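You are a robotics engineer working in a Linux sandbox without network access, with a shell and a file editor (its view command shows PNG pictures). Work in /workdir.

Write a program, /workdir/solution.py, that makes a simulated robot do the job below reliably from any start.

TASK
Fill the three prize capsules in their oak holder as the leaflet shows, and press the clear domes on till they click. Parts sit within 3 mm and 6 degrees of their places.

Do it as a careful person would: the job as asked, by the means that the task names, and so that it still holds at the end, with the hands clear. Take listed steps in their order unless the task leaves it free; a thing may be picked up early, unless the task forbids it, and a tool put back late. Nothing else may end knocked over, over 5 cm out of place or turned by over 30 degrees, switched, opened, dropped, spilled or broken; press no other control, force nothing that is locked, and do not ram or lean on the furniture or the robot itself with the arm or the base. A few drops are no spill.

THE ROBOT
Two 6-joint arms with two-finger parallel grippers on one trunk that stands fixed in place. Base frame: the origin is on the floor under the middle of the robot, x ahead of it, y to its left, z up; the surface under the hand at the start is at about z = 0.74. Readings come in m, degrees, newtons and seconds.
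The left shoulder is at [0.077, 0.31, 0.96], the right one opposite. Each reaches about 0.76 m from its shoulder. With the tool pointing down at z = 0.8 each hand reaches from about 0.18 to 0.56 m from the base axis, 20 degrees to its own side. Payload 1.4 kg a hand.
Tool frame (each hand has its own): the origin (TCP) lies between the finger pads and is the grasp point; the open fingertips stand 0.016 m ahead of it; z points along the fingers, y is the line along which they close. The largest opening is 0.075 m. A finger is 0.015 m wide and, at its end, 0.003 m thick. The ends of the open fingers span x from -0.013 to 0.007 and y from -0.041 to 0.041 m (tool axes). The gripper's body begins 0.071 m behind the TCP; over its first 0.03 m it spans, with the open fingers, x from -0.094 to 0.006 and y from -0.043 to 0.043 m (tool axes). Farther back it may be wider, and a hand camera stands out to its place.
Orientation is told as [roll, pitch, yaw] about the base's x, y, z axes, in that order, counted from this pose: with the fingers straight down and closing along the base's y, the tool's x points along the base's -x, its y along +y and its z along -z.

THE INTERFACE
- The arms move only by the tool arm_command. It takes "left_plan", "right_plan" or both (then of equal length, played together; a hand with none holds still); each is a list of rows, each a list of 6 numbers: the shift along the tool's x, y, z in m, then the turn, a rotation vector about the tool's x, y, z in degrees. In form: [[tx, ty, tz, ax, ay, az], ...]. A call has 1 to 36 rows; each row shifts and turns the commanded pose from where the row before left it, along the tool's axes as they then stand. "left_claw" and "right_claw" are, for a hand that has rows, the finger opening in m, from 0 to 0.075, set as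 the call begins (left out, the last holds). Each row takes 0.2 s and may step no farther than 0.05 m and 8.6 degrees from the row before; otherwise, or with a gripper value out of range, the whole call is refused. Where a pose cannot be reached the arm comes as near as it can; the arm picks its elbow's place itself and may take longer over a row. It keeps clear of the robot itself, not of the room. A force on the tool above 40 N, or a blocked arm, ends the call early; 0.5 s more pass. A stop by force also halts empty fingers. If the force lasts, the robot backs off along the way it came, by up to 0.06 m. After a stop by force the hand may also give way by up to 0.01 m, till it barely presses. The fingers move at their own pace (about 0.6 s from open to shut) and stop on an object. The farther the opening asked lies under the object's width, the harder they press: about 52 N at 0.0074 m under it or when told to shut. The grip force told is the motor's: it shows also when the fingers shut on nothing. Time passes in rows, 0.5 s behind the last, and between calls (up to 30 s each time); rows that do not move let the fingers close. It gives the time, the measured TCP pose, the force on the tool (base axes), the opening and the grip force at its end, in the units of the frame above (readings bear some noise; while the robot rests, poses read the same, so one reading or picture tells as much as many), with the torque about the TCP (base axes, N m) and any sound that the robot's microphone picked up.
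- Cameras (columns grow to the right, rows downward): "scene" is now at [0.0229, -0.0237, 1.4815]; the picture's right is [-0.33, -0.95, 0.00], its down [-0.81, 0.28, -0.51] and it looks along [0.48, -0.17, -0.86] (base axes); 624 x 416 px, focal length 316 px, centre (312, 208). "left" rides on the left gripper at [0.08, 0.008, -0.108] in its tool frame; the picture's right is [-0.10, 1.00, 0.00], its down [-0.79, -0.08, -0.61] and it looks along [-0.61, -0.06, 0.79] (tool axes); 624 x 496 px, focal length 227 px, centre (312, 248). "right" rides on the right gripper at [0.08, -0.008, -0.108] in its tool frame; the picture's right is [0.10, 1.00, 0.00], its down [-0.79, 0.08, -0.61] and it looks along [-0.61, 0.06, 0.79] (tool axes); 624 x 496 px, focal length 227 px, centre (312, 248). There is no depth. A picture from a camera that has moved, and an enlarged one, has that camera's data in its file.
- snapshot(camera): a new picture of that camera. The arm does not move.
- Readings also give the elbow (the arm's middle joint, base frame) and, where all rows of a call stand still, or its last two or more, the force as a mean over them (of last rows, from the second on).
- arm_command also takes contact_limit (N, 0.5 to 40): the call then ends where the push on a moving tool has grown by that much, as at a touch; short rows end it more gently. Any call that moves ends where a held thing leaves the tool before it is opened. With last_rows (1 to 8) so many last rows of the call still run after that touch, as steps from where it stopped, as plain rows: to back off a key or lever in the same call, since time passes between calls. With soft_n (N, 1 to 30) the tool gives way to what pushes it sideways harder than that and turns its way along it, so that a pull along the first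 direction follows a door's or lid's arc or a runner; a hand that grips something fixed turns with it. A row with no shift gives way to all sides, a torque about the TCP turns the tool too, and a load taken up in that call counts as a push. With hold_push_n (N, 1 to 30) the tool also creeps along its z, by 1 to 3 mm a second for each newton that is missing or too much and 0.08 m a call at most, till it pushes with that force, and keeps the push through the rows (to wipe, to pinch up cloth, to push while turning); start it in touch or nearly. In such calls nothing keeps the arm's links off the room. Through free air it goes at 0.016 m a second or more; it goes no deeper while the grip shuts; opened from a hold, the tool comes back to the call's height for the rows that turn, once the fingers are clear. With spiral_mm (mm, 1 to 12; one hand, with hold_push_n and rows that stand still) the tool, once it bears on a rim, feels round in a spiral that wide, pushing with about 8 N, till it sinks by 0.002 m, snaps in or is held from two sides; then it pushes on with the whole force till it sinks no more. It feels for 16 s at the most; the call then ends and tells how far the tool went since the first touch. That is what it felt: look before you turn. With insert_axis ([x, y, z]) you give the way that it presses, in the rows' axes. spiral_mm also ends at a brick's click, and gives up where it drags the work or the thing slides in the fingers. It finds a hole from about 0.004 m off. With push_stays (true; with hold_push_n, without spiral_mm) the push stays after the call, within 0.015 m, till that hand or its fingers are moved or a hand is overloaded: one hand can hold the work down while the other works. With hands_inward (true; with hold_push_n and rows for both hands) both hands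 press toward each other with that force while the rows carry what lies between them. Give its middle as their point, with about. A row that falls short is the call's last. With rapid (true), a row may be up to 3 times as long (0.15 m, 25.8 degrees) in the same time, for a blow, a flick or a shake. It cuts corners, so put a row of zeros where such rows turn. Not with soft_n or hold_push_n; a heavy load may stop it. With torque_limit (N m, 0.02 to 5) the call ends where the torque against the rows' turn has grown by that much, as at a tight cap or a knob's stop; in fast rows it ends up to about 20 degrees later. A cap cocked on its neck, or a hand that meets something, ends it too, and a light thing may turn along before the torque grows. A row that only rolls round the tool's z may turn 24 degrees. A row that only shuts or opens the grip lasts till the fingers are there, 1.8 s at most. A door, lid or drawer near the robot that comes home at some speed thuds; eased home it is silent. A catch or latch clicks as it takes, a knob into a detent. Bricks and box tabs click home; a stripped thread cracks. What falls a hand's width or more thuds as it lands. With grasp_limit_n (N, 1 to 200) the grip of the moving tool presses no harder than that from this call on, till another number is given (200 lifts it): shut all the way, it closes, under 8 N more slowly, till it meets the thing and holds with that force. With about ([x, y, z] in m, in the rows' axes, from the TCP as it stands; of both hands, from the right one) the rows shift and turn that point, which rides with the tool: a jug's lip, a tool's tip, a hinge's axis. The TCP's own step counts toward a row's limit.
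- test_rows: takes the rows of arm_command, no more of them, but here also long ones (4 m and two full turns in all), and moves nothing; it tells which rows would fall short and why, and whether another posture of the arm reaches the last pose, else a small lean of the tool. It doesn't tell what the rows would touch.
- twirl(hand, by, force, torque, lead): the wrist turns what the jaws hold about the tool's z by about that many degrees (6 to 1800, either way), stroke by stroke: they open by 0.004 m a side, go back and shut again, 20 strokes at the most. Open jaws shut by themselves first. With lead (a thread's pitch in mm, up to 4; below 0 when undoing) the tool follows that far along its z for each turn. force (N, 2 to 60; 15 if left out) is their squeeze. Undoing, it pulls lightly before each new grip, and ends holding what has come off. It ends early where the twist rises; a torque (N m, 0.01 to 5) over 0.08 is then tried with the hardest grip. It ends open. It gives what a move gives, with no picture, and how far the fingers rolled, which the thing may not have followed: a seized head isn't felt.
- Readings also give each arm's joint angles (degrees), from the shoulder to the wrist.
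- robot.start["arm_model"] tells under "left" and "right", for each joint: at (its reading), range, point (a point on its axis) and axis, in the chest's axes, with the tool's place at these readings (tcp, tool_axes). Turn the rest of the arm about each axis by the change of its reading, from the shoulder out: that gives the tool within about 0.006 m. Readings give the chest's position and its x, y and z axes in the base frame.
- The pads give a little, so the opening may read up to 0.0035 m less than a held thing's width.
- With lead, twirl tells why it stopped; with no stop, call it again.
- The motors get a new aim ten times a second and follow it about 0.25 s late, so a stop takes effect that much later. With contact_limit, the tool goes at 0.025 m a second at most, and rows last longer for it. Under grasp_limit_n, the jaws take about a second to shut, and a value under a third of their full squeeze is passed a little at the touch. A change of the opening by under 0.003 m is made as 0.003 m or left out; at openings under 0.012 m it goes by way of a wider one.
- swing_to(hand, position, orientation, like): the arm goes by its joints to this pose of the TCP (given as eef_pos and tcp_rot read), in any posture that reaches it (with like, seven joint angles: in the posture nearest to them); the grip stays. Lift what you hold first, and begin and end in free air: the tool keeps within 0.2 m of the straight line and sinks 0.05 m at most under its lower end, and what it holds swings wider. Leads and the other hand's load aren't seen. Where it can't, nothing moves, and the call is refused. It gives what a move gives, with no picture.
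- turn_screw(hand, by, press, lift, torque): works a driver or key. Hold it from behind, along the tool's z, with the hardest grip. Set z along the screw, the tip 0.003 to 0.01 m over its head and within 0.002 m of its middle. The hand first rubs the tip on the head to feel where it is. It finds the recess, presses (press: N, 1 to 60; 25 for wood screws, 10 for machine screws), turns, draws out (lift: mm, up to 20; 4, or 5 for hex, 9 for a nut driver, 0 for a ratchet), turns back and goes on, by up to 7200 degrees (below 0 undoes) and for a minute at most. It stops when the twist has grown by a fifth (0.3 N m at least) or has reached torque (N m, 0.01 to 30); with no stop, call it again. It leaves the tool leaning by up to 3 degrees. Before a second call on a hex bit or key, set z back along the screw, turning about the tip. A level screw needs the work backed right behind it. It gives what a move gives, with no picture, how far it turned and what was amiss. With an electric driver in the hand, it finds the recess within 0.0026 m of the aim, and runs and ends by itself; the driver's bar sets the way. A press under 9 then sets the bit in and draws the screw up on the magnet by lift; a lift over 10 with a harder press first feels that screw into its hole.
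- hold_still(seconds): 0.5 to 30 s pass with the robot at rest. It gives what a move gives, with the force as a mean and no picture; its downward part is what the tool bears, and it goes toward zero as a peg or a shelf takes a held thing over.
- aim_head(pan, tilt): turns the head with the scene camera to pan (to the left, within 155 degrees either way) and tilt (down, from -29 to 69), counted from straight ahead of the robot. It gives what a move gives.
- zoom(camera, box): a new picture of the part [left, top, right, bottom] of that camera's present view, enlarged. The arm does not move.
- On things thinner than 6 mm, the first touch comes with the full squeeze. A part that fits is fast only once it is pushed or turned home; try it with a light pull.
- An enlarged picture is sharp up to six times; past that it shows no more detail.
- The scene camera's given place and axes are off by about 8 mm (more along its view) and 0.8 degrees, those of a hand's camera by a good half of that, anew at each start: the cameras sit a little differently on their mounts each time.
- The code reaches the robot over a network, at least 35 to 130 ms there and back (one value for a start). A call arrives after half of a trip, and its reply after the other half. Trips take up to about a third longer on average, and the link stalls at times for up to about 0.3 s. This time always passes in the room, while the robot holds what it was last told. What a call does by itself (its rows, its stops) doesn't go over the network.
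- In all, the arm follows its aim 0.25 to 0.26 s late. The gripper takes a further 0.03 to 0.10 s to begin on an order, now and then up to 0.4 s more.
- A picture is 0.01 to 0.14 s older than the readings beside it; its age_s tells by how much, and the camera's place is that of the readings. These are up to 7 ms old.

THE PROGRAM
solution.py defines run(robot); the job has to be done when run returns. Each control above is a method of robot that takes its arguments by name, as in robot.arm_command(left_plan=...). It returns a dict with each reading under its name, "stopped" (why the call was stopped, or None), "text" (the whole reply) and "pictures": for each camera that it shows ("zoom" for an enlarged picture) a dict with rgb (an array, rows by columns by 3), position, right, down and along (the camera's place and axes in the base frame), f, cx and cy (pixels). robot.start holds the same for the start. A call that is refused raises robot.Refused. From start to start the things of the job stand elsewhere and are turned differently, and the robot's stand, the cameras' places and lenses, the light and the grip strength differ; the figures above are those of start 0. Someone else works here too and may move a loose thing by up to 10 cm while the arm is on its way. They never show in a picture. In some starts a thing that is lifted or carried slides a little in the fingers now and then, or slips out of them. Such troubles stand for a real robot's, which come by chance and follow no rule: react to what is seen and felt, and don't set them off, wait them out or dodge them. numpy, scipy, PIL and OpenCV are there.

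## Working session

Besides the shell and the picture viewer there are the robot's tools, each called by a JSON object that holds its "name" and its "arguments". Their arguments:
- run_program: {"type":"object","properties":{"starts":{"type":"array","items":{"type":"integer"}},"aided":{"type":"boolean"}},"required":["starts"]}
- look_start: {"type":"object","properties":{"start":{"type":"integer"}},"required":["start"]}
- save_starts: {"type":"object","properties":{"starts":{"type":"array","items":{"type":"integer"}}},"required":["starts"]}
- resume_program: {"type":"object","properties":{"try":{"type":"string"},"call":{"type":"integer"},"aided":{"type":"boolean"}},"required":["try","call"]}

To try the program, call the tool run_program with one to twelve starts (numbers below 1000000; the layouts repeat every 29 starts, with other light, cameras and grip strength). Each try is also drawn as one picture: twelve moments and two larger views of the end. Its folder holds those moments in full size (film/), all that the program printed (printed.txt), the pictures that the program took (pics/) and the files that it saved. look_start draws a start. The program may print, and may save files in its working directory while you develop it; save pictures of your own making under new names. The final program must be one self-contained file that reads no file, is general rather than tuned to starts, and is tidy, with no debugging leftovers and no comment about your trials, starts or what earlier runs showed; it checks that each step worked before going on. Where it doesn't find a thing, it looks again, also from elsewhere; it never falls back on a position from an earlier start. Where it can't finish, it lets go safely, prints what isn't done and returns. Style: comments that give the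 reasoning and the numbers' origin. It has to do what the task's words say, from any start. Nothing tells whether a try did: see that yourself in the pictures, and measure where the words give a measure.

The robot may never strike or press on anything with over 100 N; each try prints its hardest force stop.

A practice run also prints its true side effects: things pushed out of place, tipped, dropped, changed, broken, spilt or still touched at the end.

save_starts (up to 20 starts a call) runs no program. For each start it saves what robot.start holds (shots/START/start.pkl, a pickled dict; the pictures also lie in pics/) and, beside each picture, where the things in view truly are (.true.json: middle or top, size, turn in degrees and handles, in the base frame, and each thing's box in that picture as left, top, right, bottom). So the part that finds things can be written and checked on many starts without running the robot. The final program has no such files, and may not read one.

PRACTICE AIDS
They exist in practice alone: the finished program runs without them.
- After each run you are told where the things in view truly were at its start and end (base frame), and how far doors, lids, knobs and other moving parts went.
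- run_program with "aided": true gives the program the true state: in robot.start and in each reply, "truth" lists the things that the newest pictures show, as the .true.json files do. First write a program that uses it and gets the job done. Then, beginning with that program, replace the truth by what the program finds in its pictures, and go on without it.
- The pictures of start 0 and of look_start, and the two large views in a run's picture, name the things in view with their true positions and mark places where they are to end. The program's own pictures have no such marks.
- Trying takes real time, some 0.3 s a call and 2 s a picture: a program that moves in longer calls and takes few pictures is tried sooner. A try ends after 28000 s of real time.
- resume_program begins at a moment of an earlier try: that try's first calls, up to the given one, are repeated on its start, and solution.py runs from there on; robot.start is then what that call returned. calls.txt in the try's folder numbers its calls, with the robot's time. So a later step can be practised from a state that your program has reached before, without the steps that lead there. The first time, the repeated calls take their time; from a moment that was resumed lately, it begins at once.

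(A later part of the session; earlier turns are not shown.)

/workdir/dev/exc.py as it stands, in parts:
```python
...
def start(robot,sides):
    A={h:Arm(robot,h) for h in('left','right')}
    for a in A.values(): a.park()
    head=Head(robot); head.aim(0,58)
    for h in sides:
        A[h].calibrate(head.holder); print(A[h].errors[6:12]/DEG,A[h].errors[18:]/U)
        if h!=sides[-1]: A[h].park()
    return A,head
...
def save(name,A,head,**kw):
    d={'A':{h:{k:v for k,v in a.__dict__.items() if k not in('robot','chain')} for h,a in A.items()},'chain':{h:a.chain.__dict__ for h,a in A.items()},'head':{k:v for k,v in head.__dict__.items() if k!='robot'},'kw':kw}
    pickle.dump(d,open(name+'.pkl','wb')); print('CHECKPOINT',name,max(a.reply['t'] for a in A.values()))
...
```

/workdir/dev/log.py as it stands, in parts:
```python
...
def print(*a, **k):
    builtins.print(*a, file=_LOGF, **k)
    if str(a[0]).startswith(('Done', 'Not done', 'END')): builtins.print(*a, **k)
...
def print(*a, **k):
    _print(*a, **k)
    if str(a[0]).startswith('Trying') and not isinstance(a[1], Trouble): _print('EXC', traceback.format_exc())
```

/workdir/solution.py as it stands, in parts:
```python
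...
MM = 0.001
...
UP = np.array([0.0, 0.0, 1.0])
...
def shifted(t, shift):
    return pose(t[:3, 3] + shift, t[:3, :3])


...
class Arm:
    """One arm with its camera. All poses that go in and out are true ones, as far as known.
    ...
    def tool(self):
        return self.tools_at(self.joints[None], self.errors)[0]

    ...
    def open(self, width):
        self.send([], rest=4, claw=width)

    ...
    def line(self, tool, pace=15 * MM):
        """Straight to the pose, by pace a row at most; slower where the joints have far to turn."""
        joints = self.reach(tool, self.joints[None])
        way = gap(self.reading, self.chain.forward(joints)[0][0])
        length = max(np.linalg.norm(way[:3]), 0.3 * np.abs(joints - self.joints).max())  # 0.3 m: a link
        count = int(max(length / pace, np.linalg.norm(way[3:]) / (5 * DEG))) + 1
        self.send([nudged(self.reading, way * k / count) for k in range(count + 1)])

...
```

View /workdir/tmp/m.png

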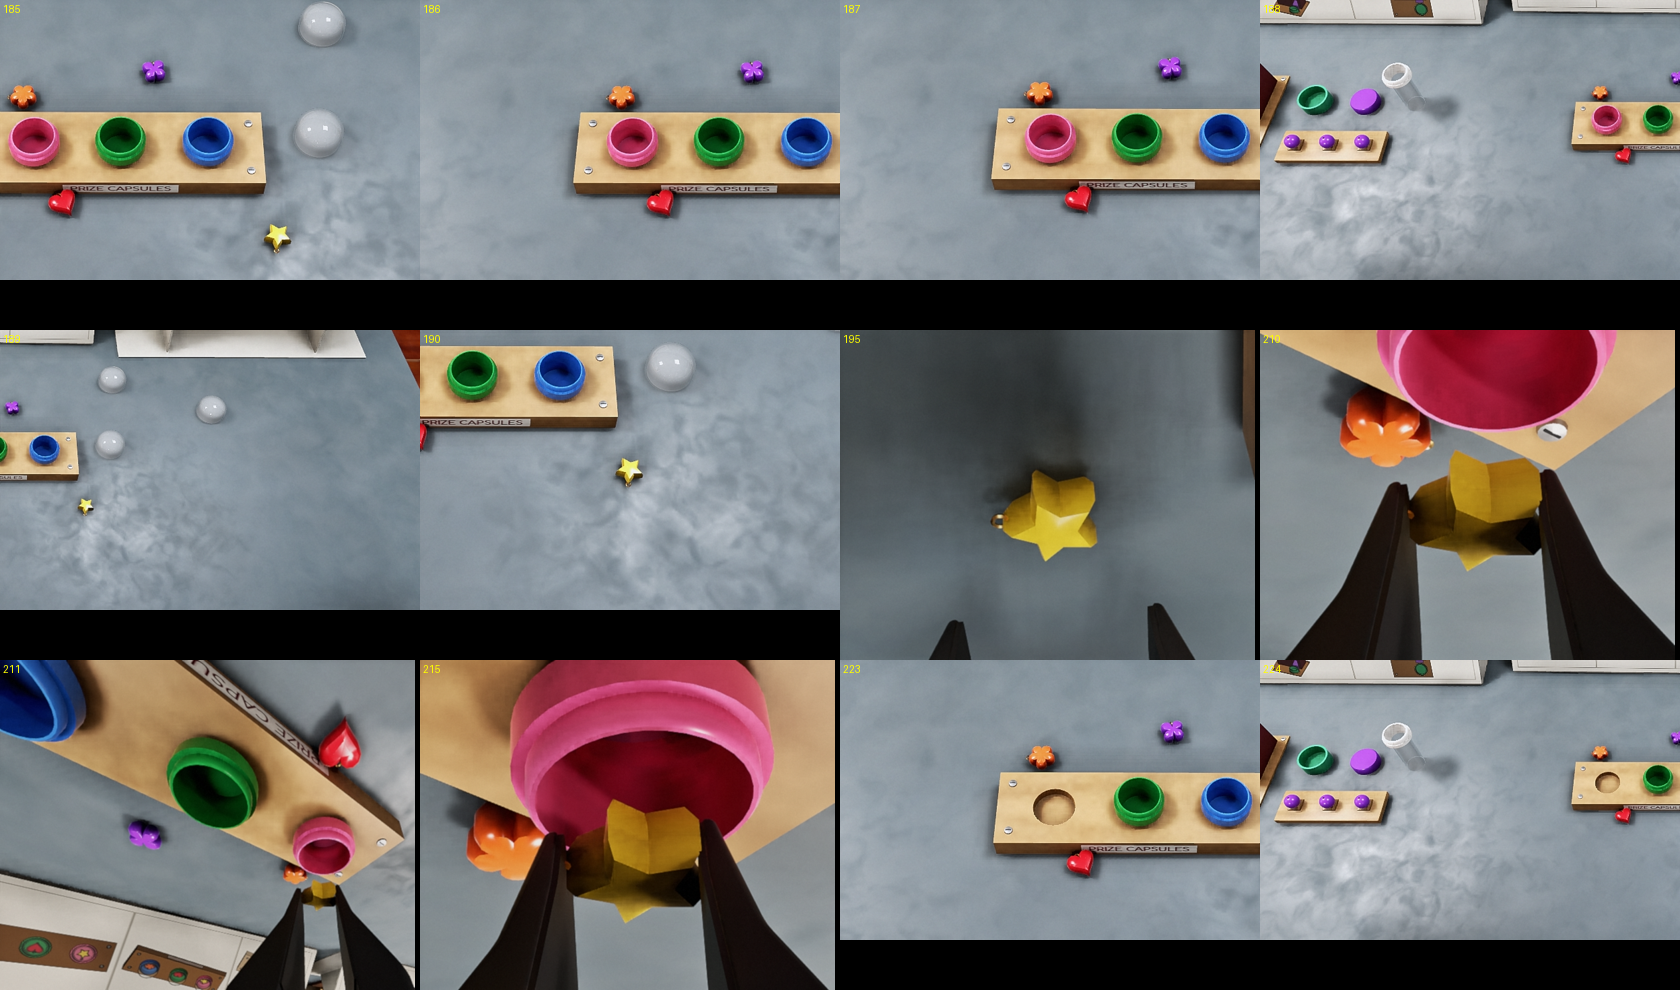

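```bash
cd /workdir; cat src/d_arm.py; grep -n "HOLE_DEPTH\|^CUP_\|^HOVER\|^SEAT" src/a_base.py src/b_shapes.py src/f_plan.py src/e_table.py| head; cat dev/build.sh; cat dev/log.py
```

```text
# ---------------------------------------------------------------- arms

JOINTS = [0, 1, 3, 4, 5, 6]  # the third of the seven readings belongs to no joint


class Chain:
    """An arm's kinematics as robot.start gives them; works on many poses at once."""

    def __init__(self, model, chest):
        self.zero, self.limits = np.radians(model["at"])[JOINTS], np.radians(model["range"])[JOINTS]
        self.points = np.array(model["point"])[JOINTS] + chest
        self.axes = np.array(model["axis"])[JOINTS]
        self.axes /= np.linalg.norm(self.axes, axis=1)[:, None]
        axes = Rotation.from_matrix(np.transpose(model["tool_axes"])).as_matrix()
        self.tool = pose(np.array(model["tcp"]) + chest, axes)
        self.twists = np.zeros((6, 4, 4))
        for twist, axis, point in zip(self.twists, self.axes, self.points):
            twist[:3, :3], twist[:3, 3] = np.cross(np.eye(3), axis), np.cross(point, axis)

    def forward(self, joints):
        """Tool poses (n, 4, 4) and their Jacobians (n, 6, 6)."""
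        frames = np.tile(np.eye(4), (len(joints), 1, 1))
        axes, points = np.zeros((2, len(joints), 6, 3))
        for j, twist in enumerate(self.twists):
            axes[:, j] = frames[:, :3, :3] @ self.axes[j]
            points[:, j] = frames[:, :3, :3] @ self.points[j] + frames[:, :3, 3]
            angle = (joints[:, j] - self.zero[j])[:, None, None]
            frames = frames @ (np.eye(4) + np.sin(angle) * twist + (1 - np.cos(angle)) * (twist @ twist))
        tools = frames @ self.tool
        levers = np.cross(axes, tools[:, None, :3, 3] - points)
        return tools, np.concatenate([levers, axes], 2).transpose(0, 2, 1)

    def solve(self, targets, joints=None):
        """Joint angles for the poses (near these, else elbow up), and which poses they do reach."""
        if joints is None:
            azimuth = self.azimuth(targets)
            joints = np.tile(np.radians([0, 30, 90, 40, 90, 0]), (len(targets), 1))
            joints[:, 0], joints[:, 5] = -azimuth, wrap(heading_of(targets) - azimuth)
        for _ in range(25):
            tools, jacobians = self.forward(joints)
            turns = turn_of(targets[:, :3, :3] @ tools[:, :3, :3].transpose(0, 2, 1))
            miss = np.c_[targets[:, :3, 3] - tools[:, :3, 3], turns]
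            if np.abs(miss).max() < 1e-5:
                break
            across = jacobians.transpose(0, 2, 1)
            step = np.linalg.solve(across @ jacobians + 2e-5 * np.eye(6), across @ miss[..., None])[..., 0]
            joints = joints + step / np.maximum(1, np.abs(step).max(1, keepdims=True) / 0.4)
        return joints, np.abs(miss).max(1) < 0.3 * MM

    def azimuth(self, poses):
        return np.arctan2(poses[..., 1, 3] - self.points[0, 1], poses[..., 0, 3] - self.points[0, 0])


def heading_of(tools):
    """Where the hand faces: 0 when it closes along y with its camera on the robot's side."""
    return np.arctan2(-tools[..., 0, 1], tools[..., 1, 1])


def hand_axes(heading, lean):
    """The tool's axes with the fingertips leaning forward, away from the camera's side."""
    return turn(UP * heading) @ turn([0, -lean, 0]) @ POINTING_DOWN


class Arm:
    """One arm with its camera. All poses that go in and out are true ones, as far as known.

    errors holds what the readings miss: the base's pose (6), each joint's offset (6), each
    joint's give under the hand's weight (6) and the camera's pose on the hand (6).
    """

    # What the task leads one to expect of these errors.
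    EXPECTED = np.r_[spread(12, 6, 0.5, 1.5), np.full(6, 2 * DEG), np.full(6, 2 * DEG),
                     spread(5, 5, 0.5, 0.5)]
    # N m per radian: a joint's torque over its lag behind the command, as the readings give them.
    STIFFNESS = np.array([80, 80, 80, 10, 10, 10])

    def __init__(self, robot, side):
        self.robot, self.side = robot, side
        self.chain = Chain(robot.start["arm_model"][side], np.array(robot.start["chest position"]))
        picture = robot.start["pictures"][side]
        self.lens = picture["f"], np.array([picture["cx"], picture["cy"]])
        self.mount = inverse(tool_pose(robot.start, side)) @ given_camera(picture)
        self.errors, self.sightings, self.gains = np.zeros(24), [], np.ones(3)
        self.parked = self.shut = self.clicked = False
        self.blocked = []  # poses that it didn't get down to
        self.note(robot.start)

    def note(self, reply):
        self.reply = reply
        self.clicked |= any(line.startswith("heard") and ("snap" in line or "click" in line)
                            for line in reply.get("text", "").splitlines())
        self.reading, self.width = tool_pose(reply, self.side), reply[self.side + "_grip_width"]
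        coarse = np.radians(reply[self.side + "_joint angles"])[None, JOINTS]
        self.joints = self.chain.solve(self.reading[None], coarse)[0][0]  # the pose has more digits
        return reply

    # ---- the error model

    def bent(self, joints, errors):
        """What is to be added to the joints' readings; a Jacobian's z row is the weight's lever."""
        return errors[6:12] + errors[12:18] * self.chain.forward(joints)[1][:, 2]

    def base(self, errors):
        foot = pose(self.chain.points[0])
        return nudged(foot, errors[:6]) @ inverse(foot)

    def tools_at(self, joints, errors):
        return self.base(errors) @ self.chain.forward(joints + self.bent(joints, errors))[0]

    def joints_for(self, tools, near=None):
        """The readings at which the tool truly has these poses, and which can be had."""
        true, reached = self.chain.solve(inverse(self.base(self.errors)) @ tools, near)
        return true - self.bent(true - self.bent(true, self.errors), self.errors), reached

    def ease(self, tools):
        """For each pose, how far the joints stay from their stops (below 0: out of reach)."""
        joints, reached = self.joints_for(tools)
        room = np.minimum(joints - self.chain.limits[:, 0], self.chain.limits[:, 1] - joints)
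        room[:, 2] = (room[:, 2] - 14 * DEG) / 2  # a nearly straight arm can't be steered along its length
        return np.where(reached, room.min(1), -1.0)

    @property
    def tool(self):
        return self.tools_at(self.joints[None], self.errors)[0]

    @property
    def force(self):
        return np.array(self.reply.get(self.side + "_mean force", self.reply[self.side + "_force"]))

    @property
    def holding(self):
        return self.shut and self.width > 8 * MM

    @property
    def eye(self):
        """The camera's pose on the hand."""
        return nudged(self.mount, self.errors[18:])

    @property
    def camera(self):
        return self.tool @ self.eye

    def learn(self, view, found, true_place, on_hand=False):
        """Refit the errors, now that a thing of known place (on_hand: in tool axes) was seen."""
        # Backlash, which the model leaves out, is some 0.7 mm and 0.15 degrees at the holder.
        slack = spread(0.1, 0.1, 0.3, 0.3) if on_hand else spread(0.7, 0.7, 0.15, 0.15)
        unseen = spread(100, 100, 30, 30)  # a few straight edges leave some of the pose open
        doubt = np.linalg.inv(found.information + np.diag(unseen ** -2.0)) + np.diag(slack ** 2)
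        weights = np.linalg.inv(np.linalg.cholesky(doubt))
        self.sightings.append((self.joints, inverse(view.camera) @ found.where, true_place, weights, on_hand))
        joints, seen, places, weights, on_hand = map(np.array, zip(*self.sightings))

        def misses(scaled):
            errors = scaled * self.EXPECTED
            tools = np.where(on_hand[:, None, None], np.eye(4), self.tools_at(joints, errors))
            poses = tools @ nudged(self.mount, errors[18:]) @ seen
            turns = turn_of(poses[:, :3, :3] @ places[:, :3, :3].transpose(0, 2, 1))
            miss = np.c_[poses[:, :3, 3] - places[:, :3, 3], turns]
            return np.r_[(weights @ miss[..., None]).ravel(), scaled]

        best = least_squares(misses, self.errors / self.EXPECTED, loss="soft_l1", f_scale=3, xtol=1e-4)
        self.errors = best.x * self.EXPECTED

    # ---- pictures

    def rest(self):
        """Wait till the arm is still: a picture is older than the readings beside it."""
        for _ in range(5):
            before = self.reading
            self.note(self.robot.hold_still(seconds=0.5))
            if np.all(np.abs(gap(before, self.reading)) < spread(0.5, 0.5, 0.2, 0.2)):
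                break

    def picture(self, points, still=False):
        """A picture, enlarged to just hold these points; that also exposes it for them."""
        if not still:
            self.rest()
        return enlarged(self.robot, self.side, self.camera, *self.lens, points)

    def look(self, points, blockers=(), still=False):
        return self.view(self.picture(points, still), blockers)

    def view(self, picture, blockers=()):
        hand = [apply(self.tool, piece) for piece in hand_pieces(self.width)]
        return View(picture, self.camera, self.gains).behind(hand + list(blockers))

    # ---- moves

    def send(self, poses, rest=3, claw=None, **options):
        """Command the steps between these poses (as read).

        The arm creeps on for 0.5 s, hence the still rows; over them the force reads as a mean.
        """
        steps = [inverse(before) @ after for before, after in zip(poses, poses[1:])]
        rows = [[*map(float, step[:3, 3]), *map(float, np.degrees(turn_of(step[:3, :3])))] for step in steps]
        rows += [[0] * 6] * rest
        if claw is not None:
            options[self.side + "_claw"], self.shut = float(min(claw, 0.075)), claw == 0
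        self.parked = False
        for first in range(0, len(rows), 36):
            reply = self.note(self.robot.arm_command(**{self.side + "_plan": rows[first:first + 36]}, **options))
            if reply["stopped"]:
                raise Trouble("the %s arm was stopped: %s" % (self.side, reply["stopped"]))

    def open(self, width):
        self.send([], rest=4, claw=width)

    def close(self, force):
        """Touch softly first: a hard first touch jolts the part, and throws about what lies in it."""
        for limit in (4, force):
            self.send([], rest=7, claw=0, grasp_limit_n=limit)  # under a limit the jaws take a second

    def route(self, start, end, pace):
        """Poses, one for each row, that take the joints gently from start to end, by pace a row at most."""
        tools = self.chain.forward(np.linspace(start, end, 11))[0]
        steps = np.array([gap(before, after) for before, after in zip(tools, tools[1:])])
        rows = len(steps) * np.max(np.linalg.norm(steps.reshape(-1, 2, 3), axis=2) / [pace, 7 * DEG])
        share = np.linspace(0, 1, int(1.5 * rows) + 2)[:, None]  # midway it is half again as fast
        return list(self.chain.forward(start + (end - start) * share ** 2 * (3 - 2 * share))[0])

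    def reach(self, tool, near=None):
        joints, reached = self.joints_for(tool[None], near)
        if not reached[0]:
            raise Trouble("the %s arm doesn't reach" % self.side)
        return joints

    def sweep(self, tool, pace=35 * MM, **options):
        """To the pose by the joints' shortest way, which keeps them all in range."""
        self.send(self.route(self.joints, self.reach(tool)[0], pace), **options)

    def line(self, tool, pace=15 * MM):
        """Straight to the pose, by pace a row at most; slower where the joints have far to turn."""
        joints = self.reach(tool, self.joints[None])
        way = gap(self.reading, self.chain.forward(joints)[0][0])
        length = max(np.linalg.norm(way[:3]), 0.3 * np.abs(joints - self.joints).max())  # 0.3 m: a link
        count = int(max(length / pace, np.linalg.norm(way[3:]) / (5 * DEG))) + 1
        self.send([nudged(self.reading, way * k / count) for k in range(count + 1)])

    def settle(self, tool, across=1 * MM, height=1.5 * MM):
        """Bring the tool to within so much of the pose; gives False if something is in its way.

        Friction leaves it short of its aim, so what is left is commanded again. Turning back in
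        height takes 7 mm of command; twice as much without effect means a touch, of some 4 N.
        A stretched arm is stiffer, so there the force tells of it first.
        """
        lag = np.zeros(3)
        for k in range(20):
            before = self.tool
            miss = gap(before, tool)
            if np.hypot(*miss[:2]) < across * (1 + k / 20) and abs(miss[2]) < height * (1 + k / 20):
                break
            miss[2] *= abs(miss[2]) > height / 2
            self.line(nudged(before, 0.85 * miss), pace=4 * MM)
            lag += 0.85 * miss[:3] - gap(before, self.tool)[:3]
            if np.linalg.norm(lag) > 15 * MM or (self.force[2] > 4 and np.linalg.norm(self.force) > 9):
                self.line(shifted(self.tool, -0.7 * lag))
                return False
        return True

    def wind(self, step):
        """Move the joints' aims by this step."""
        self.send(self.route(self.joints, self.joints + step, 8 * MM))

    def nod(self, rise):
        """Raise the tool with the shoulder alone.

        Along a straight line the elbow breaks loose first and drags the tool sideways.
        """
        self.wind(np.eye(6)[1] * rise / self.chain.forward(self.joints[None])[1][0, 2, 1])

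    def bear(self, force, lever=(0, 0, 0)):
        """Push straight down, at this offset from the TCP.

        The joints are springs. A command straight down would push outward too, with half the
        force, so each joint is wound up by just the torque that the straight push asks of it.
        """
        bent = self.bent(self.joints[None], self.errors)[0]
        read, true = self.chain.forward(np.array([self.joints, self.joints + bent]))[1]
        felt = -np.r_[self.force, self.reply[self.side + "_wrist_torque"]]
        wanted = np.r_[-UP * force, np.cross(lever, -UP * force)]
        self.wind(0.85 * (true.T @ wanted - read.T @ felt) / self.STIFFNESS)

    def rub(self, way):
        """From just above a thing, press on it with some 2 N, slide it that way and leave it."""
        self.nod(-5 * MM)
        for _ in range(3):
            if self.force[2] < 1.3:
                self.bear(2)
        end = self.tool[:3, 3] + way * (1 + 1.2 * MM / np.linalg.norm(way))  # backlash swallows about so much
        for _ in range(12):
            miss = (end - self.tool[:3, 3]) * [1, 1, 0]
            if np.linalg.norm(miss) < 0.4 * MM or miss @ way < 0:
                break
            self.line(shifted(self.tool, 0.85 * miss), pace=2 * MM)
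        self.bear(0.5)  # a wrist left wound up would drag the thing back as the load comes off
        touching = self.tool[2, 3]
        for _ in range(4):
            if self.tool[2, 3] < touching + 2 * MM:
                self.nod(10 * MM)
        self.line(shifted(self.tool, UP * HOVER))

    def stir(self, way):
        """From the top of a thing, circle a little lower round a point that way off, to tip it over."""
        middle = shifted(self.tool, way - UP * 4 * MM)
        for step in ring(7 * MM, 0, count=6):
            self.line(shifted(middle, step), pace=2 * MM)
        self.line(shifted(middle, UP * HOVER))

    def press(self, point, forces):
        """Push straight down on a point of the held thing with each force in turn, till it clicks."""
        try:
            for force in forces:
                if not self.clicked:
                    self.bear(force, point - self.tool[:3, 3])
        except Trouble:  # the jolt of the click may stop the arm, which then backs off by itself
            pass
        self.ground(point)

    def ground(self, point):
        """Bring the push on a point of the held thing to 1 to 3 N, so that it can be let go.

        With less it may hang in the fingers, and a fall of 3 mm throws a charm as far; with more,
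        the hand springs forward as it opens.
        """
        for _ in range(8):
            if not 1 < self.force[2] < 3:
                self.bear(2 if self.force[2] < 1 else 1, point - self.tool[:3, 3])

    # ---- calibration

    def viewpoints(self, holder, count):
        """Poses as unlike as may be, from which the whole holder shows above the fingertips."""
        draws = np.random.default_rng(0).uniform([-0.12, -0.1, 0.12, -50 * DEG, 0],
                                                 [0.05, 0.1, 0.2, 50 * DEG, 35 * DEG], (1500, 5))
        tools = np.array([pose(holder[:3, 3] + draw[:3], hand_axes(self.chain.azimuth(holder) + draw[3], draw[4]))
                          for draw in draws])
        local = np.array([apply(inverse(tool @ self.mount) @ holder, HOLDER.points) for tool in tools])
        slant = local[..., :2] / local[..., 2:]  # tangents; the picture ends at 1.37 and 1.09
        tools = tools[np.all((slant > [-1.25, -0.95]) & (slant < [1.25, -0.15]), (1, 2))]
        tools = tools[self.ease(tools) > 12 * DEG]
        joints = self.joints_for(tools)[0] * [2, 2, 1, 1, 1, 0.6]  # the inner joints move the hand most
        chosen = [np.linalg.norm(joints - joints.mean(0), axis=1).argmin()]
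        while len(chosen) < count:
            chosen.append(np.linalg.norm(joints[:, None] - joints[chosen], axis=2).min(1).argmax())
        return tools[chosen]

    def see_fingers(self):
        """Learn how the camera sits on the hand; gives whether the fingertips were made out."""
        tips = Shape("fingertips", [finger(side, self.width)[0] for side in (1, -1)], cut=0)
        view = View(self.picture(around(tips, self.tool, 12 * MM)), self.mount)
        guesses = variants(np.eye(4), range(-18, 19, 3))  # four times what the camera is usually off
        found = hunt(view, tips, guesses, spread(6, 6, 0.5, 0.5), 18 * MM, 1 * MM)
        if found.support > 0.75:
            self.learn(view, found, np.eye(4), on_hand=True)
        return found.support > 0.75

    def calibrate(self, room):
        fingers, views, holder = False, 0, room.holder
        things = [piece for thing in room.things for piece in placed(*thing)]
        for tool in self.viewpoints(holder, 12):
            if self.ease(tool[None])[0] < 5 * DEG:  # what was learnt meanwhile may have put it out of reach
                continue
            self.sweep(tool, claw=0.075)
            fingers = fingers or self.see_fingers()
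            # At first the holder may be 6 degrees and some centimetres from where it is expected.
            doubt, step = (10 * MM, 2 * MM) if views else (40 * MM, 4 * MM)
            picture = self.picture(around(HOLDER, holder, doubt))
            guesses = variants(holder, (-5, 0, 5)) if views else variants(holder, range(-32, 33, 8), range(-6, 7, 3))
            view = self.view(picture, things if views else ())
            found = hunt(view, HOLDER, guesses, spread(30, 30, 6, 6), doubt, step, keep=10)
            if found.support > 0.75:
                if not views:
                    self.gains = white_balance(picture)
                self.learn(view, found, holder)
                views += 1
            if fingers and views >= 5:
                return
        raise Trouble("the %s hand's camera doesn't make out the holder or its fingers" % self.side)

    def tucked(self, tool, height, radius):
        """The pose lifted to that height at least, and drawn in to within that radius of the shoulder."""
        out = tool[:2, 3] - self.chain.points[0, :2]
        return shifted(tool, [*out * min(radius / np.linalg.norm(out) - 1, 0), max(height - tool[2, 3], 0)])

    def park(self):
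        """Up and back, then to the robot's side, out of the head camera's way and the other arm's."""
        if not self.parked:
            # The tall things at the table's back begin some 0.57 m from the shoulders.
            above = np.array([self.tucked(self.tool, TABLE + rise, 0.52) for rise in np.arange(0.15, 0.06, -0.02)])
            above = above[self.ease(above) > 0]
            if len(above) and np.abs(above[0] - self.tool).max() > 20 * MM:
                self.line(above[0], pace=25 * MM)
            self.sweep(pose([0.22, 0.52 if self.side == "left" else -0.52, 1.0], POINTING_DOWN))
            self.parked = True


src/a_base.py:32:HOLE_PITCH, HOLE_RADIUS, HOLE_DEPTH = 75 * MM, 18.3 * MM, 9 * MM
src/a_base.py:33:CUP_HEIGHT, CUP_SHOULDER, CUP_FLOOR, CUP_MOUTH = 28 * MM, 22 * MM, 3 * MM, 18 * MM
src/a_base.py:34:SEAT = HOLDER_HEIGHT - HOLE_DEPTH  # a cup's foot in its hole, above the table
src/f_plan.py:14:HOVER = 35 * MM  # this far above its grasp, the hand clears the part and sees it well
src/e_table.py:26:    in_hole = abs(where[2, 3] - TABLE - SEAT) < HOLE_DEPTH / 2
#!/bin/bash
# usage: dev/build.sh [extra files]
cd /workdir; cat src/[a-z]_*.py "$@" > solution.py; python3 -c "import ast;ast.parse(open('solution.py').read())"


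# ======================= DEV LOGGING (not in the final program)
import pickle, time, inspect
U = np.array([MM] * 3 + [DEG] * 3)
np.set_printoptions(linewidth=200, suppress=True, precision=1)
LOG = []; STATE = {}
import builtins
_LOGF = open('log.txt', 'w', buffering=1)
def print(*a, **k):
    builtins.print(*a, file=_LOGF, **k)
    if str(a[0]).startswith(('Done', 'Not done', 'END')): builtins.print(*a, **k)
_view_init = View.__init__
def _vi(self, picture, camera, gains=(1, 1, 1)):
    _view_init(self, picture, camera, gains); self.picture, self.gains = picture, gains
View.__init__ = _vi
def _name(shape):
    for k, v in CUPS.items():
        if shape is v: return "CUPS['%s']" % k
        if shape is v.seated: return "CUPS['%s'].seated" % k
    for k, v in CHARMS.items():
        if shape is v: return "CHARMS['%s']" % k
    return {id(DOME): 'DOME', id(DOME.lifted): 'DOME.lifted', id(HOLDER): 'HOLDER'}.get(id(shape), shape.name)
_hunt = hunt
def hunt(view, shape, guesses, sigma, reach, step, keep=4):
    f = _hunt(view, shape, guesses, sigma, reach, step, keep)
    who = '/'.join(fr.function for fr in inspect.stack(0)[1:4][::-1]); mid = guesses[len(guesses) // 2]
    print('   [%d] %s %s sup %.2f vis %.2f off' % (len(LOG), who, shape.name, f.support, f.visible), gap(mid, f.where) / U, 'at', f.where[:3, 3] / MM, 'yaw %.1f' % (yaw_of(f.where) / DEG))
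    pic = dict(view.picture); pic['rgb'] = cv2.imencode('.png', np.uint8(pic['rgb']))[1]
    LOG.append(dict(who=who, shape=_name(shape), pic=pic, camera=view.camera, gains=view.gains, blockers=view.blockers, guesses=guesses, sigma=sigma, reach=reach, step=step, keep=keep, fit=tuple(f), truth=STATE.get('truth'), call=STATE['calls']))
    return f
_loop_signs = loop_signs
def loop_signs(*a):
    s = _loop_signs(*a); print('   loop', np.round(s * 100)); return s
class Spy:
    def __init__(self, robot): self.r = robot; self.Refused = robot.Refused; self.start = robot.start; STATE['calls'] = 0
    def __getattr__(self, name):
        def call(**k):
            r = getattr(self.r, name)(**k); STATE['calls'] += 1; STATE['t'] = r.get('t', STATE.get('t'))
            if r.get('truth'): STATE['truth'] = r['truth']
            extra = [l for l in r.get('text', '').split('\n') if l.startswith(('heard', 'stopped'))]
            if r.get('stopped') or extra: print('   !! call', STATE['calls'], name, r.get('stopped'), extra)
            return r
        return call
def _trace(owner, name, show=lambda *a, **k: '', after=lambda r, *a, **k: ''):
    f = getattr(owner, name) if owner else globals()[name]
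    def g(*a, **k):
        text = show(*a, **k)
        if text: print('%s %s  (call %d, t %.0f, cpu %.0f)' % (name, text, STATE['calls'], STATE.get('t') or 0, time.process_time()))
        n = STATE['calls']; r = f(*a, **k); STATE['n'] = STATE['calls'] - n
        text = after(r, *a, **k)
        if text: print('  ', name, '->', text)
        return r
    setattr(owner, name, g) if owner else globals().__setitem__(name, g)
def _plan(p): return '%s cost %.1f lean %.0f goal %s yaw %.0f' % (p.arm.side, p.cost, np.degrees(np.arccos(-p.hold[2, 2])), p.goal[:2, 3] / MM, yaw_of(p.goal) / DEG)
def _truth(shape, where):
    T = [t for t in STATE.get('truth') or [] if shape.name.split()[-1] in t['name']]
    if not T: return ''
    t = min(T, key=lambda t: np.linalg.norm(np.array(t['centre'][:2]) - where[:2, 3])); return 'TRUTH %s yaw %.0f tilt %s' % (t['centre'], t['yaw'] + 90, t['tilt'])
_trace(Job, 'achieve', lambda j, s, a=(): '== ' + s.__name__ + ' ' + ' '.join(getattr(x, 'name', '') for x in a))
_trace(Job, 'carry', lambda j, t, p, put: '%s at %s %s %s' % (t.shape.name, t.where[:3, 3] / MM, put.__name__, _plan(p)))
_trace(Job, 'turn_cup', lambda j, s, a: '%.1f' % (a / DEG))
_trace(Job, 'survey', after=lambda r, j, *a: ' '.join('%s(%d,%d)' % (t.shape.name.split()[0], *(t.where[:2, 3] / MM)) for t in j.room.things[len(j.fitted):]))
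_charm_in = charm_in
def charm_in(view, c, cup, yaws, *veiled):
    r = _charm_in(view, c, cup, yaws, *veiled); s = cup.where; pic = dict(view.picture); pic['rgb'] = cv2.imencode('.png', np.uint8(pic['rgb']))[1]
    print('   [%d] charm_in %s: rel cup %s yaw %.1f ' % (len(LOG), 'head' if view.camera[2, 3] > 1.2 else 'hand', gap(s, r)[:2] / MM, wrap(yaw_of(r) - yaw_of(s)) / DEG) + _truth(c, s) + ' cup ' + _truth(CUPS['pink'], s)[6:29])
    LOG.append(dict(who='x/charm_in', shape=_name(c), pic=pic, camera=view.camera, gains=view.gains, blockers=[], cup=s, fit=(r, 0, 0, 0), truth=STATE.get('truth'), call=STATE['calls']))
    return r
_trace(Job, 'slide', lambda j, c, way, mark: '%s %s' % (way[:2] / MM, mark.shape.name))
_trace(Job, 'filled', after=lambda r, j, c, s: str(r))
_trace(Job, 'still_home', after=lambda r, j, c, s: str(r))
_trace(Job, 'covered', after=lambda r, j, s: '%s ' % r + _truth(DOME, s))
_trace(Job, 'line_up', after=lambda r, j, sh, p, *a: 'goal moved %s' % (gap(p.goal, r[1])[:3] / MM))
_trace(Job, 'in_place', after=lambda r, j, c, s: '%s ' % r + _truth(c, s) + ' cup ' + _truth(CUPS['pink'], s))
_trace(Job, 'close_up', after=lambda r, j, t: r.shape in CHARMS.values() and 'yaw %.1f ' % (yaw_of(r.where) / DEG) + _truth(*r))
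_trace(Arm, 'settle', after=lambda r, a, t, *x: '%s n %d miss %s F %s' % (r, STATE['n'], gap(a.tool, t) / U, a.reply[a.side + '_force']))
_trace(Arm, 'close', after=lambda r, a, f: 'width %.1f' % (a.width / MM))
_trace(Arm, 'press', after=lambda r, a, *x: 'n %d clicked %d' % (STATE['n'], a.clicked))
_ground = Arm.ground
def ground(a, p):
    f, z, n = a.force[2], a.tool[2, 3], STATE['calls']; _ground(a, p)
    print('   ground: F %.1f -> %s, dz %.1f, n %d' % (f, a.force, (a.tool[2, 3] - z) / MM, STATE['calls'] - n))
Arm.ground = ground
_survey = Job.survey
def survey(j, *a):
    _survey(j, *a)
    if len(STATE.setdefault('rooms', [])) < 1 or STATE.get('keep'): STATE['rooms'].append(0); pickle.dump((j.room.holder, j.room.distances, [(_name(s), w) for s, w in j.room.things]), open('room.pkl', 'wb'))
Job.survey = survey
_run = run
def run(robot):
    try: _run(Spy(robot))
    finally:
        print('END calls', STATE['calls'], 't', STATE.get('t'), 'cpu %.0f' % time.process_time()); pickle.dump(LOG, open('log.pkl', 'wb'))

import traceback
_print = print
def print(*a, **k):
    _print(*a, **k)
    if str(a[0]).startswith('Trying') and not isinstance(a[1], Trouble): _print('EXC', traceback.format_exc())
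```

```bash
cd /workdir; cat > tmp/exp167.py <<'E'


def run(robot):
    arms = [Arm(robot, s) for s in ("left", "right")]
    arm = min(arms, key=lambda a: a.tool[2, 3])
    s = arm.side
    def show(what):
        r = arm.reply
        z = robot.zoom(camera=s, box=[212, 150, 412, 330])
        T = [(t['name'], t['centre'], t['tilt']) for t in z.get('truth') or [] if 'star' in t['name'] or ('cup' in t['name'] and 0.05 < t['centre'][1] < 0.15)]
        print(what, s, r[s + '_eef_pos'], r[s + '_tcp_rot'], 'w', r[s + '_grip_width'], 'gf', r[s + '_finger_force'], 'F', r[s + '_force'], T)
    show('start')
    w = arm.width
    arm.open(w + 4 * MM); show('open')
    arm.line(shifted(arm.tool, UP * 35 * MM), pace=10 * MM); show('lift')
    robot.snapshot(camera="scene")
E
cat src/[a-z]_*.py tmp/exp167.py > solution.py
```

```text
(no output)
```

{"name": "resume_program", "arguments": {"try": "080_start167", "call": 185, "aided": true}}

```text
start 167: the program crashed; ended at 373 s after 0 calls; force stops 0; side effects: prize star is still touched; picture: runs/081_start167/film.png
truly, at the start (base frame, m): capsule cup middle [0.616, -0.007, 0.754], turned 144.0 degrees; puffy star charm middle [0.378, -0.113, 0.746], turned 82.0 degrees; capsule cup middle [0.585, 0.315, 0.754], turned 63.0 degrees; puffy heart charm middle [0.41, 0.068, 0.746], turned -58.0 degrees; capsule cup middle [0.448, 0.223, 0.754], turned 9.0 degrees; puffy flower charm middle [0.521, 0.111, 0.746], turned 1.0 degrees; capsule dome middle [0.547, -0.324, 0.754], turned -46.0 degrees; capsule dome middle [0.482, -0.158, 0.754], turned -6.0 degrees; capsule dome middle [0.606, -0.173, 0.754], turned -25.0 degrees; gumball bead middle [0.425, 0.495, 0.764], turned -90.0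 degrees; gumball bead middle [0.425, 0.445, 0.764], turned -90.0 degrees; gumball bead middle [0.425, 0.545, 0.764], turned -90.0 degrees; bead rest middle [0.425, 0.495, 0.747], turned -90.0 degrees; dispenser tube middle [0.505, 0.395, 0.781], turned -90.0 degrees; dispenser lid middle [0.505, 0.47, 0.746], turned -90.0 degrees; catch cup middle [0.505, 0.545, 0.749], turned -90.0 degrees
truly, at the end (base frame, m): capsule cup middle [0.46, 0.095, 0.765], turned 160.0 degrees; puffy star charm middle [0.46, 0.093, 0.784], turned -137.0 degrees; capsule cup middle [0.46, 0.02, 0.765], turned 27.0 degrees; puffy heart charm middle [0.41, 0.068, 0.746], turned -58.0 degrees; capsule cup middle [0.46, -0.056, 0.765], turned -21.0 degrees; puffy flower charm middle [0.521, 0.111, 0.746], turned 1.0 degrees; capsule dome middle [0.547, -0.324, 0.754], turned -46.0 degrees; capsule dome middle [0.482, -0.158, 0.754], turned -6.0 degrees; capsule dome middle [0.606, -0.173, 0.754], turned -25.0 degrees; puffy butterfly charm middle [0.551, -0.01, 0.746], turned -78.0 degrees; dispenser tube middle [0.505, 0.395, 0.781], turned -90.0 degrees; capsule leaflet middle [0.786, 0.06, 0.873], turned -91.0 degrees; gumball bead middle [0.425, 0.445, 0.764], turned -90.0 degrees; dispenser lid middle [0.505, 0.47, 0.746], turned -90.0 degrees; gumball bead middle [0.425, 0.495, 0.764], turned -90.0 degrees; bead rest middle [0.425, 0.495, 0.747], turned -90.0 degrees
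Traceback (most recent call last):
  File "solution.py", line 2125, in run
    arms = [Arm(robot, s) for s in ("left", "right")]
            ~~~^^^^^^^^^^
  File "solution.py", line 729, in __init__
    picture = robot.start["pictures"][side]
              ~~~~~~~~~~~~~~~~~~~~~~~^^^^^^
KeyError: 'left'
```

```bash
cd /workdir; cat > tmp/exp167.py <<'E'


class Fix:
    def __init__(self, robot):
        self.r = robot
        self.start = dict(robot.start)
        self.start['pictures'] = {}
        for s in ('left', 'right'):
            self.start['pictures'][s] = robot.snapshot(camera=s)['pictures'][s]
    def __getattr__(self, n):
        return getattr(self.r, n)


def run(robot):
    robot = Fix(robot)
    arms = [Arm(robot, s) for s in ("left", "right")]
    arm = min(arms, key=lambda a: a.tool[2, 3])
    s = arm.side
    def show(what):
        r = arm.reply
        z = robot.zoom(camera=s, box=[232, 130, 412, 290])
        T = [(t['name'], t['centre'], t['tilt']) for t in z.get('truth') or [] if 'star' in t['name'] or ('cup' in t['name'] and 0.05 < t['centre'][1] < 0.15)]
        print(what, s, r[s + '_eef_pos'], r[s + '_tcp_rot'], 'w', r[s + '_grip_width'], 'gf', r[s + '_finger_force'], 'F', r[s + '_force'], T)
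    show('start')
    w = arm.width
    arm.open(w + 4 * MM); show('open')
    arm.line(shifted(arm.tool, UP * 35 * MM), pace=10 * MM); show('lift')
E
cat src/[a-z]_*.py tmp/exp167.py > solution.py
```

```text
(no output)
```

{"name": "resume_program", "arguments": {"try": "080_start167", "call": 185, "aided": true}}

```text
start 167: the program ran to its end; ended at 377 s after 7 calls; force stops 0; side effects: none; picture: runs/082_start167/film.png
truly, at the start (base frame, m): capsule cup middle [0.616, -0.007, 0.754], turned 144.0 degrees; puffy star charm middle [0.378, -0.113, 0.746], turned 82.0 degrees; capsule cup middle [0.585, 0.315, 0.754], turned 63.0 degrees; puffy heart charm middle [0.41, 0.068, 0.746], turned -58.0 degrees; capsule cup middle [0.448, 0.223, 0.754], turned 9.0 degrees; puffy flower charm middle [0.521, 0.111, 0.746], turned 1.0 degrees; capsule dome middle [0.547, -0.324, 0.754], turned -46.0 degrees; capsule dome middle [0.482, -0.158, 0.754], turned -6.0 degrees; capsule dome middle [0.606, -0.173, 0.754], turned -25.0 degrees; gumball bead middle [0.425, 0.495, 0.764], turned -90.0 degrees; gumball bead middle [0.425, 0.445, 0.764], turned -90.0 degrees; gumball bead middle [0.425, 0.545, 0.764], turned -90.0 degrees; bead rest middle [0.425, 0.495, 0.747], turned -90.0 degrees; dispenser tube middle [0.505, 0.395, 0.781], turned -90.0 degrees; dispenser lid middle [0.505, 0.47, 0.746], turned -90.0 degrees; catch cup middle [0.505, 0.545, 0.749], turned -90.0 degrees
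truly, at the end (base frame, m): capsule cup middle [0.46, 0.094, 0.765], turned 155.0 degrees; puffy star charm middle [0.46, 0.093, 0.76], turned -137.0 degrees; capsule cup middle [0.46, 0.02, 0.765], turned 27.0 degrees; puffy heart charm middle [0.41, 0.068, 0.746], turned -58.0 degrees; capsule cup middle [0.46, -0.056, 0.765], turned -21.0 degrees; puffy flower charm middle [0.521, 0.111, 0.746], turned 1.0 degrees; capsule dome middle [0.547, -0.324, 0.754], turned -46.0 degrees; capsule dome middle [0.482, -0.158, 0.754], turned -6.0 degrees; capsule dome middle [0.606, -0.173, 0.754], turned -25.0 degrees; puffy butterfly charm middle [0.551, -0.01, 0.746], turned -78.0 degrees; dispenser tube middle [0.505, 0.395, 0.781], turned -90.0 degrees; capsule leaflet middle [0.786, 0.06, 0.873], turned -91.0 degrees; gumball bead middle [0.425, 0.445, 0.764], turned -90.0 degrees; dispenser lid middle [0.505, 0.47, 0.746], turned -90.0 degrees; gumball bead middle [0.425, 0.495, 0.764], turned -90.0 degrees; bead rest middle [0.425, 0.495, 0.747], turned -90.0 degrees
start left [0.4583, 0.0958, 0.7939] [1.9, -21.7, 43.6] w 0.0208 gf 14.8 F [0.0, -0.6, -0.5] [('capsule cup', [0.46, 0.095, 0.765], 0), ('puffy star charm', [0.46, 0.093, 0.784], 0)]
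open left [0.4583, 0.0959, 0.7939] [1.9, -21.7, 43.6] w 0.0248 gf 0.0 F [-0.3, 0.7, 0.2] [('capsule cup', [0.46, 0.094, 0.765], 0), ('puffy star charm', [0.46, 0.093, 0.76], 0)]
lift left [0.4574, 0.0972, 0.8215] [2.8, -21.4, 43.3] w 0.0248 gf 0.0 F [-0.1, 0.0, 0.7] [('capsule cup', [0.46, 0.094, 0.765], 0), ('puffy star charm', [0.46, 0.093, 0.76], 0)]
```

```bash
cd /workdir; python3 - <<'E'
import re
s=open('tmp/exp167.py').read()
s=s[:s.index("    w = arm.width")]+"    robot.zoom(camera='scene', box=[232, 150, 382, 250])\n"
open('tmp/exp167b.py','w').write(s)
E
cat src/[a-z]_*.py tmp/exp167b.py > solution.py; ls runs/082_start167/pics
```

```text
221_left.json
221_left.png
222_right.json
222_right.png
223_zoom.json
223_zoom.png
225_zoom.json
225_zoom.png
227_zoom.json
227_zoom.png
```

{"name": "resume_program", "arguments": {"try": "080_start167", "call": 187, "aided": true}}

```text
start 167: the program ran to its end; ended at 377 s after 4 calls; force stops 0; side effects: capsule cup pink is still touched; picture: runs/083_start167/film.png
truly, at the start (base frame, m): capsule cup middle [0.616, -0.007, 0.754], turned 144.0 degrees; puffy star charm middle [0.378, -0.113, 0.746], turned 82.0 degrees; capsule cup middle [0.585, 0.315, 0.754], turned 63.0 degrees; puffy heart charm middle [0.41, 0.068, 0.746], turned -58.0 degrees; capsule cup middle [0.448, 0.223, 0.754], turned 9.0 degrees; puffy flower charm middle [0.521, 0.111, 0.746], turned 1.0 degrees; capsule dome middle [0.547, -0.324, 0.754], turned -46.0 degrees; capsule dome middle [0.482, -0.158, 0.754], turned -6.0 degrees; capsule dome middle [0.606, -0.173, 0.754], turned -25.0 degrees; gumball bead middle [0.425, 0.495, 0.764], turned -90.0 degrees; gumball bead middle [0.425, 0.445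, 0.764], turned -90.0 degrees; gumball bead middle [0.425, 0.545, 0.764], turned -90.0 degrees; bead rest middle [0.425, 0.495, 0.747], turned -90.0 degrees; dispenser tube middle [0.505, 0.395, 0.781], turned -90.0 degrees; dispenser lid middle [0.505, 0.47, 0.746], turned -90.0 degrees; catch cup middle [0.505, 0.545, 0.749], turned -90.0 degrees
truly, at the end (base frame, m): capsule cup middle [0.462, 0.094, 0.797], turned 166.0 degrees; puffy star charm middle [0.464, 0.092, 0.793], turned -111.0 degrees; capsule cup middle [0.46, 0.02, 0.765], turned 27.0 degrees; puffy heart charm middle [0.41, 0.068, 0.746], turned -58.0 degrees; capsule cup middle [0.46, -0.056, 0.765], turned -21.0 degrees; puffy flower charm middle [0.521, 0.111, 0.746], turned 1.0 degrees; capsule dome middle [0.547, -0.324, 0.754], turned -46.0 degrees; capsule dome middle [0.482, -0.158, 0.754], turned -6.0 degrees; capsule dome middle [0.606, -0.173, 0.754], turned -25.0 degrees; puffy butterfly charm middle [0.551, -0.01, 0.746], turned -78.0 degrees; dispenser tube middle [0.505, 0.395, 0.781], turned -90.0 degrees; capsule leaflet middle [0.786, 0.06, 0.873], turned -91.0 degrees; gumball bead middle [0.425, 0.445, 0.764], turned -90.0 degrees; dispenser lid middle [0.505, 0.47, 0.746], turned -90.0 degrees; gumball bead middle [0.425, 0.495, 0.764], turned -90.0 degrees; bead rest middle [0.425, 0.495, 0.747], turned -90.0 degrees
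start left [0.4561, 0.0968, 0.8219] [2.8, -21.2, 43.1] w 0.0244 gf 0.1 F [0.0, -0.6, -1.0] [('capsule cup', [0.462, 0.094, 0.797], 10), ('puffy star charm', [0.464, 0.092, 0.793], 10)]
```

```bash
cd /workdir; ls runs/083_start167/pics; python3 - <<'E'
from PIL import Image
import glob
fs=sorted(glob.glob('runs/082_start167/pics/*zoom.png'))+sorted(glob.glob('runs/083_start167/pics/*zoom.png'))
im=Image.new('RGB',(540*3,480*2))
for i,f in enumerate(fs):
    p=Image.open(f).convert('RGB'); p.thumbnail((540,480)); im.paste(p,((i%3)*540,(i//3)*480))
im.save('tmp/m.png')
E
grep -n "def finger" -A28 src/*.py | head -70; grep -n "GRIPS" -B1 -A12 src/f_plan.py | head -60
```

```text
223_left.json
223_left.png
224_right.json
224_right.png
225_zoom.json
225_zoom.png
226_zoom.json
226_zoom.png
src/b_shapes.py:123:def finger(side, opening):
src/b_shapes.py-124-    """A finger in tool axes, as seen from the side: a wedge whose +x edge is straight.
src/b_shapes.py-125-
src/b_shapes.py-126-    Each row is a cut: z, the slanting edge's x and the thickness, in mm.
src/b_shapes.py-127-    """
src/b_shapes.py-128-    cuts = ((16.5, -5, 2.9), (-10, -28, 7.6), (-37, -56, 18), (-50, -92, 24), (-71, -92, 24))
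src/b_shapes.py-129-    corners = [np.array([[x, side * (opening / MM / 2 + y), z] for x in (6, far) for y in (0, thick)])
src/b_shapes.py-130-               for z, far, thick in cuts]
src/b_shapes.py-131-    return [np.vstack(pair) * MM for pair in zip(corners, corners[1:])]
src/b_shapes.py-132-
src/b_shapes.py-133-
src/b_shapes.py-134-def hand_pieces(opening):
src/b_shapes.py-135-    """What hides things from the hand camera: both fingers and the gripper's body."""
src/b_shapes.py-136-    body = np.array([[x, y, z] for x in (6, -94) for y in (-50, 50) for z in (-62, -90)]) * MM
src/b_shapes.py-137-    return finger(1, opening) + finger(-1, opening) + [body]
src/b_shapes.py-138-
src/b_shapes.py-139-
src/b_shapes.py-140-def rim_pieces(cup):
src/b_shapes.py-141-    """A flat collar round the mouth of a cup at this pose: it hides what the cup's wall hides."""
src/b_shapes.py-142-    inner, outer = (ring(radius, CUP_HEIGHT, count=16) for radius in (CUP_MOUTH + 0.8 * MM, 60 * MM))
src/b_shapes.py-143-    sectors = np.stack([inner, outer, np.roll(inner, 1, 0), np.roll(outer, 1, 0)], 1)
src/b_shapes.py-144-    return [apply(cup, np.vstack([sector, sector - UP * 0.2 * MM])) for sector in sectors]
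src/b_shapes.py-145-
src/b_shapes.py-146-
6-Grip = namedtuple("Grip", "tip touch spare force")
7:GRIPS = {DOME: Grip(3 * MM, 8 * MM, 14 * MM, 25),
8-         **{cup: Grip(13 * MM, 18 * MM, 14 * MM, 25) for cup in CUPS.values()},
9-         **{charm: Grip(3 * MM, 7 * MM, 14 * MM, 14) for charm in CHARMS.values()},
10-         UPTURNED[DOME]: Grip(16 * MM, 22 * MM, 14 * MM, 25),
11-         **{UPTURNED[cup]: Grip(5 * MM, 10 * MM, 14 * MM, 25) for cup in CUPS.values()}}
12-LEANS = np.arange(8, 49, 4) * DEG  # a lean lengthens the reach; past 50 degrees the camera nears the table
13-TIP = np.array([6, 0, 16.5]) * MM  # the corner of the shut fingers that is lowest when they lean
14-HOVER = 35 * MM  # this far above its grasp, the hand clears the part and sees it well
15-
16-
17-def grasp(shape, lean):
18-    """The tool's pose in the axes of a part that it grips at heading 0.
19-
--
21-    """
22:    axes, grip = hand_axes(0, lean), GRIPS[shape]
23-    near, far = np.array([[6, 0, 16.5], [-5, 0, 16.5]]) * MM @ axes.T  # the tip's two corners
24-    z = grip.tip - min(near[2], far[2])
25-    front = far[0] + (grip.touch - z - far[2]) * np.tan(42 * DEG - lean)
26-    back = near[0] - (grip.touch - z - near[2]) * np.tan(lean)
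27-    return pose([-(front + back) / 2, 0, z], axes)
28-
29-
30-def width_across(shape, headings):
31-    """How wide the part is between fingers at these headings (in its own axes)."""
32-    return np.ptp(shape.points[:, :2] @ np.array([-np.sin(headings), np.cos(headings)]), axis=0)
33-
34-
--
114-    widths = width_across(shape, taking - yaw_of(where))
115:    opening = widths.max() + GRIPS[shape].spare
116-    costs = (holding_costs(arm, room, shape, where, taking, opening)[:, :, None] + extra
117-             + holding_costs(arm, room, shape, goal, putting, opening - 4 * MM)[:, None, :])
118-    lean, take, put = np.unravel_index(costs.argmin(), costs.shape)
119-    heading = taking[take] - yaw_of(where)
120-    return Plan(costs.min(), arm, hold_at(shape, heading, LEANS[lean]),
121:                widths[take] + GRIPS[shape].spare, upright(goal[:3, 3], putting[put] - heading))
122-
123-
124-def best_plan(arms, room, thing, goal):
125-    return min((plan_with(arm, room, thing, goal) for arm in arms), key=lambda plan: plan.cost)
126-
127-
128-def turning_plan(arms, room, thing, angle):
129-    """The least awkward way to turn a cup where it stands, and by how much of the angle."""
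130-    angle = np.clip(angle, -75 * DEG, 75 * DEG)
131:    opening, plans = 2 * thing.shape.radius + GRIPS[thing.shape].spare - 4 * MM, []
132-    for arm in arms:
133-        fan = arm.chain.azimuth(thing.where) + np.arange(-80, 81, 10) * DEG - angle / 2
134-        costs = np.max([holding_costs(arm, room, *thing, fan + angle * share, opening) for share in (0, 0.5, 1)], 0)
135-        lean, first = np.unravel_index(costs.argmin(), costs.shape)
136-        hold = hold_at(thing.shape, fan[first] - yaw_of(thing.where), LEANS[lean])
137-        plans.append(Plan(costs.min(), arm, hold, opening, thing.where))
138-    plan = min(plans, key=lambda plan: plan.cost)
139-    return (plan, angle) if plan.cost < 6 or abs(angle) < 20 * DEG else turning_plan(arms, room, thing, 0.6 * angle)
140-
141-
142-def meeting_poses(giver, given, taker, shape):
143-    """The part's pose in the air at which the taker gets it most easily, and the taker's hold.
```

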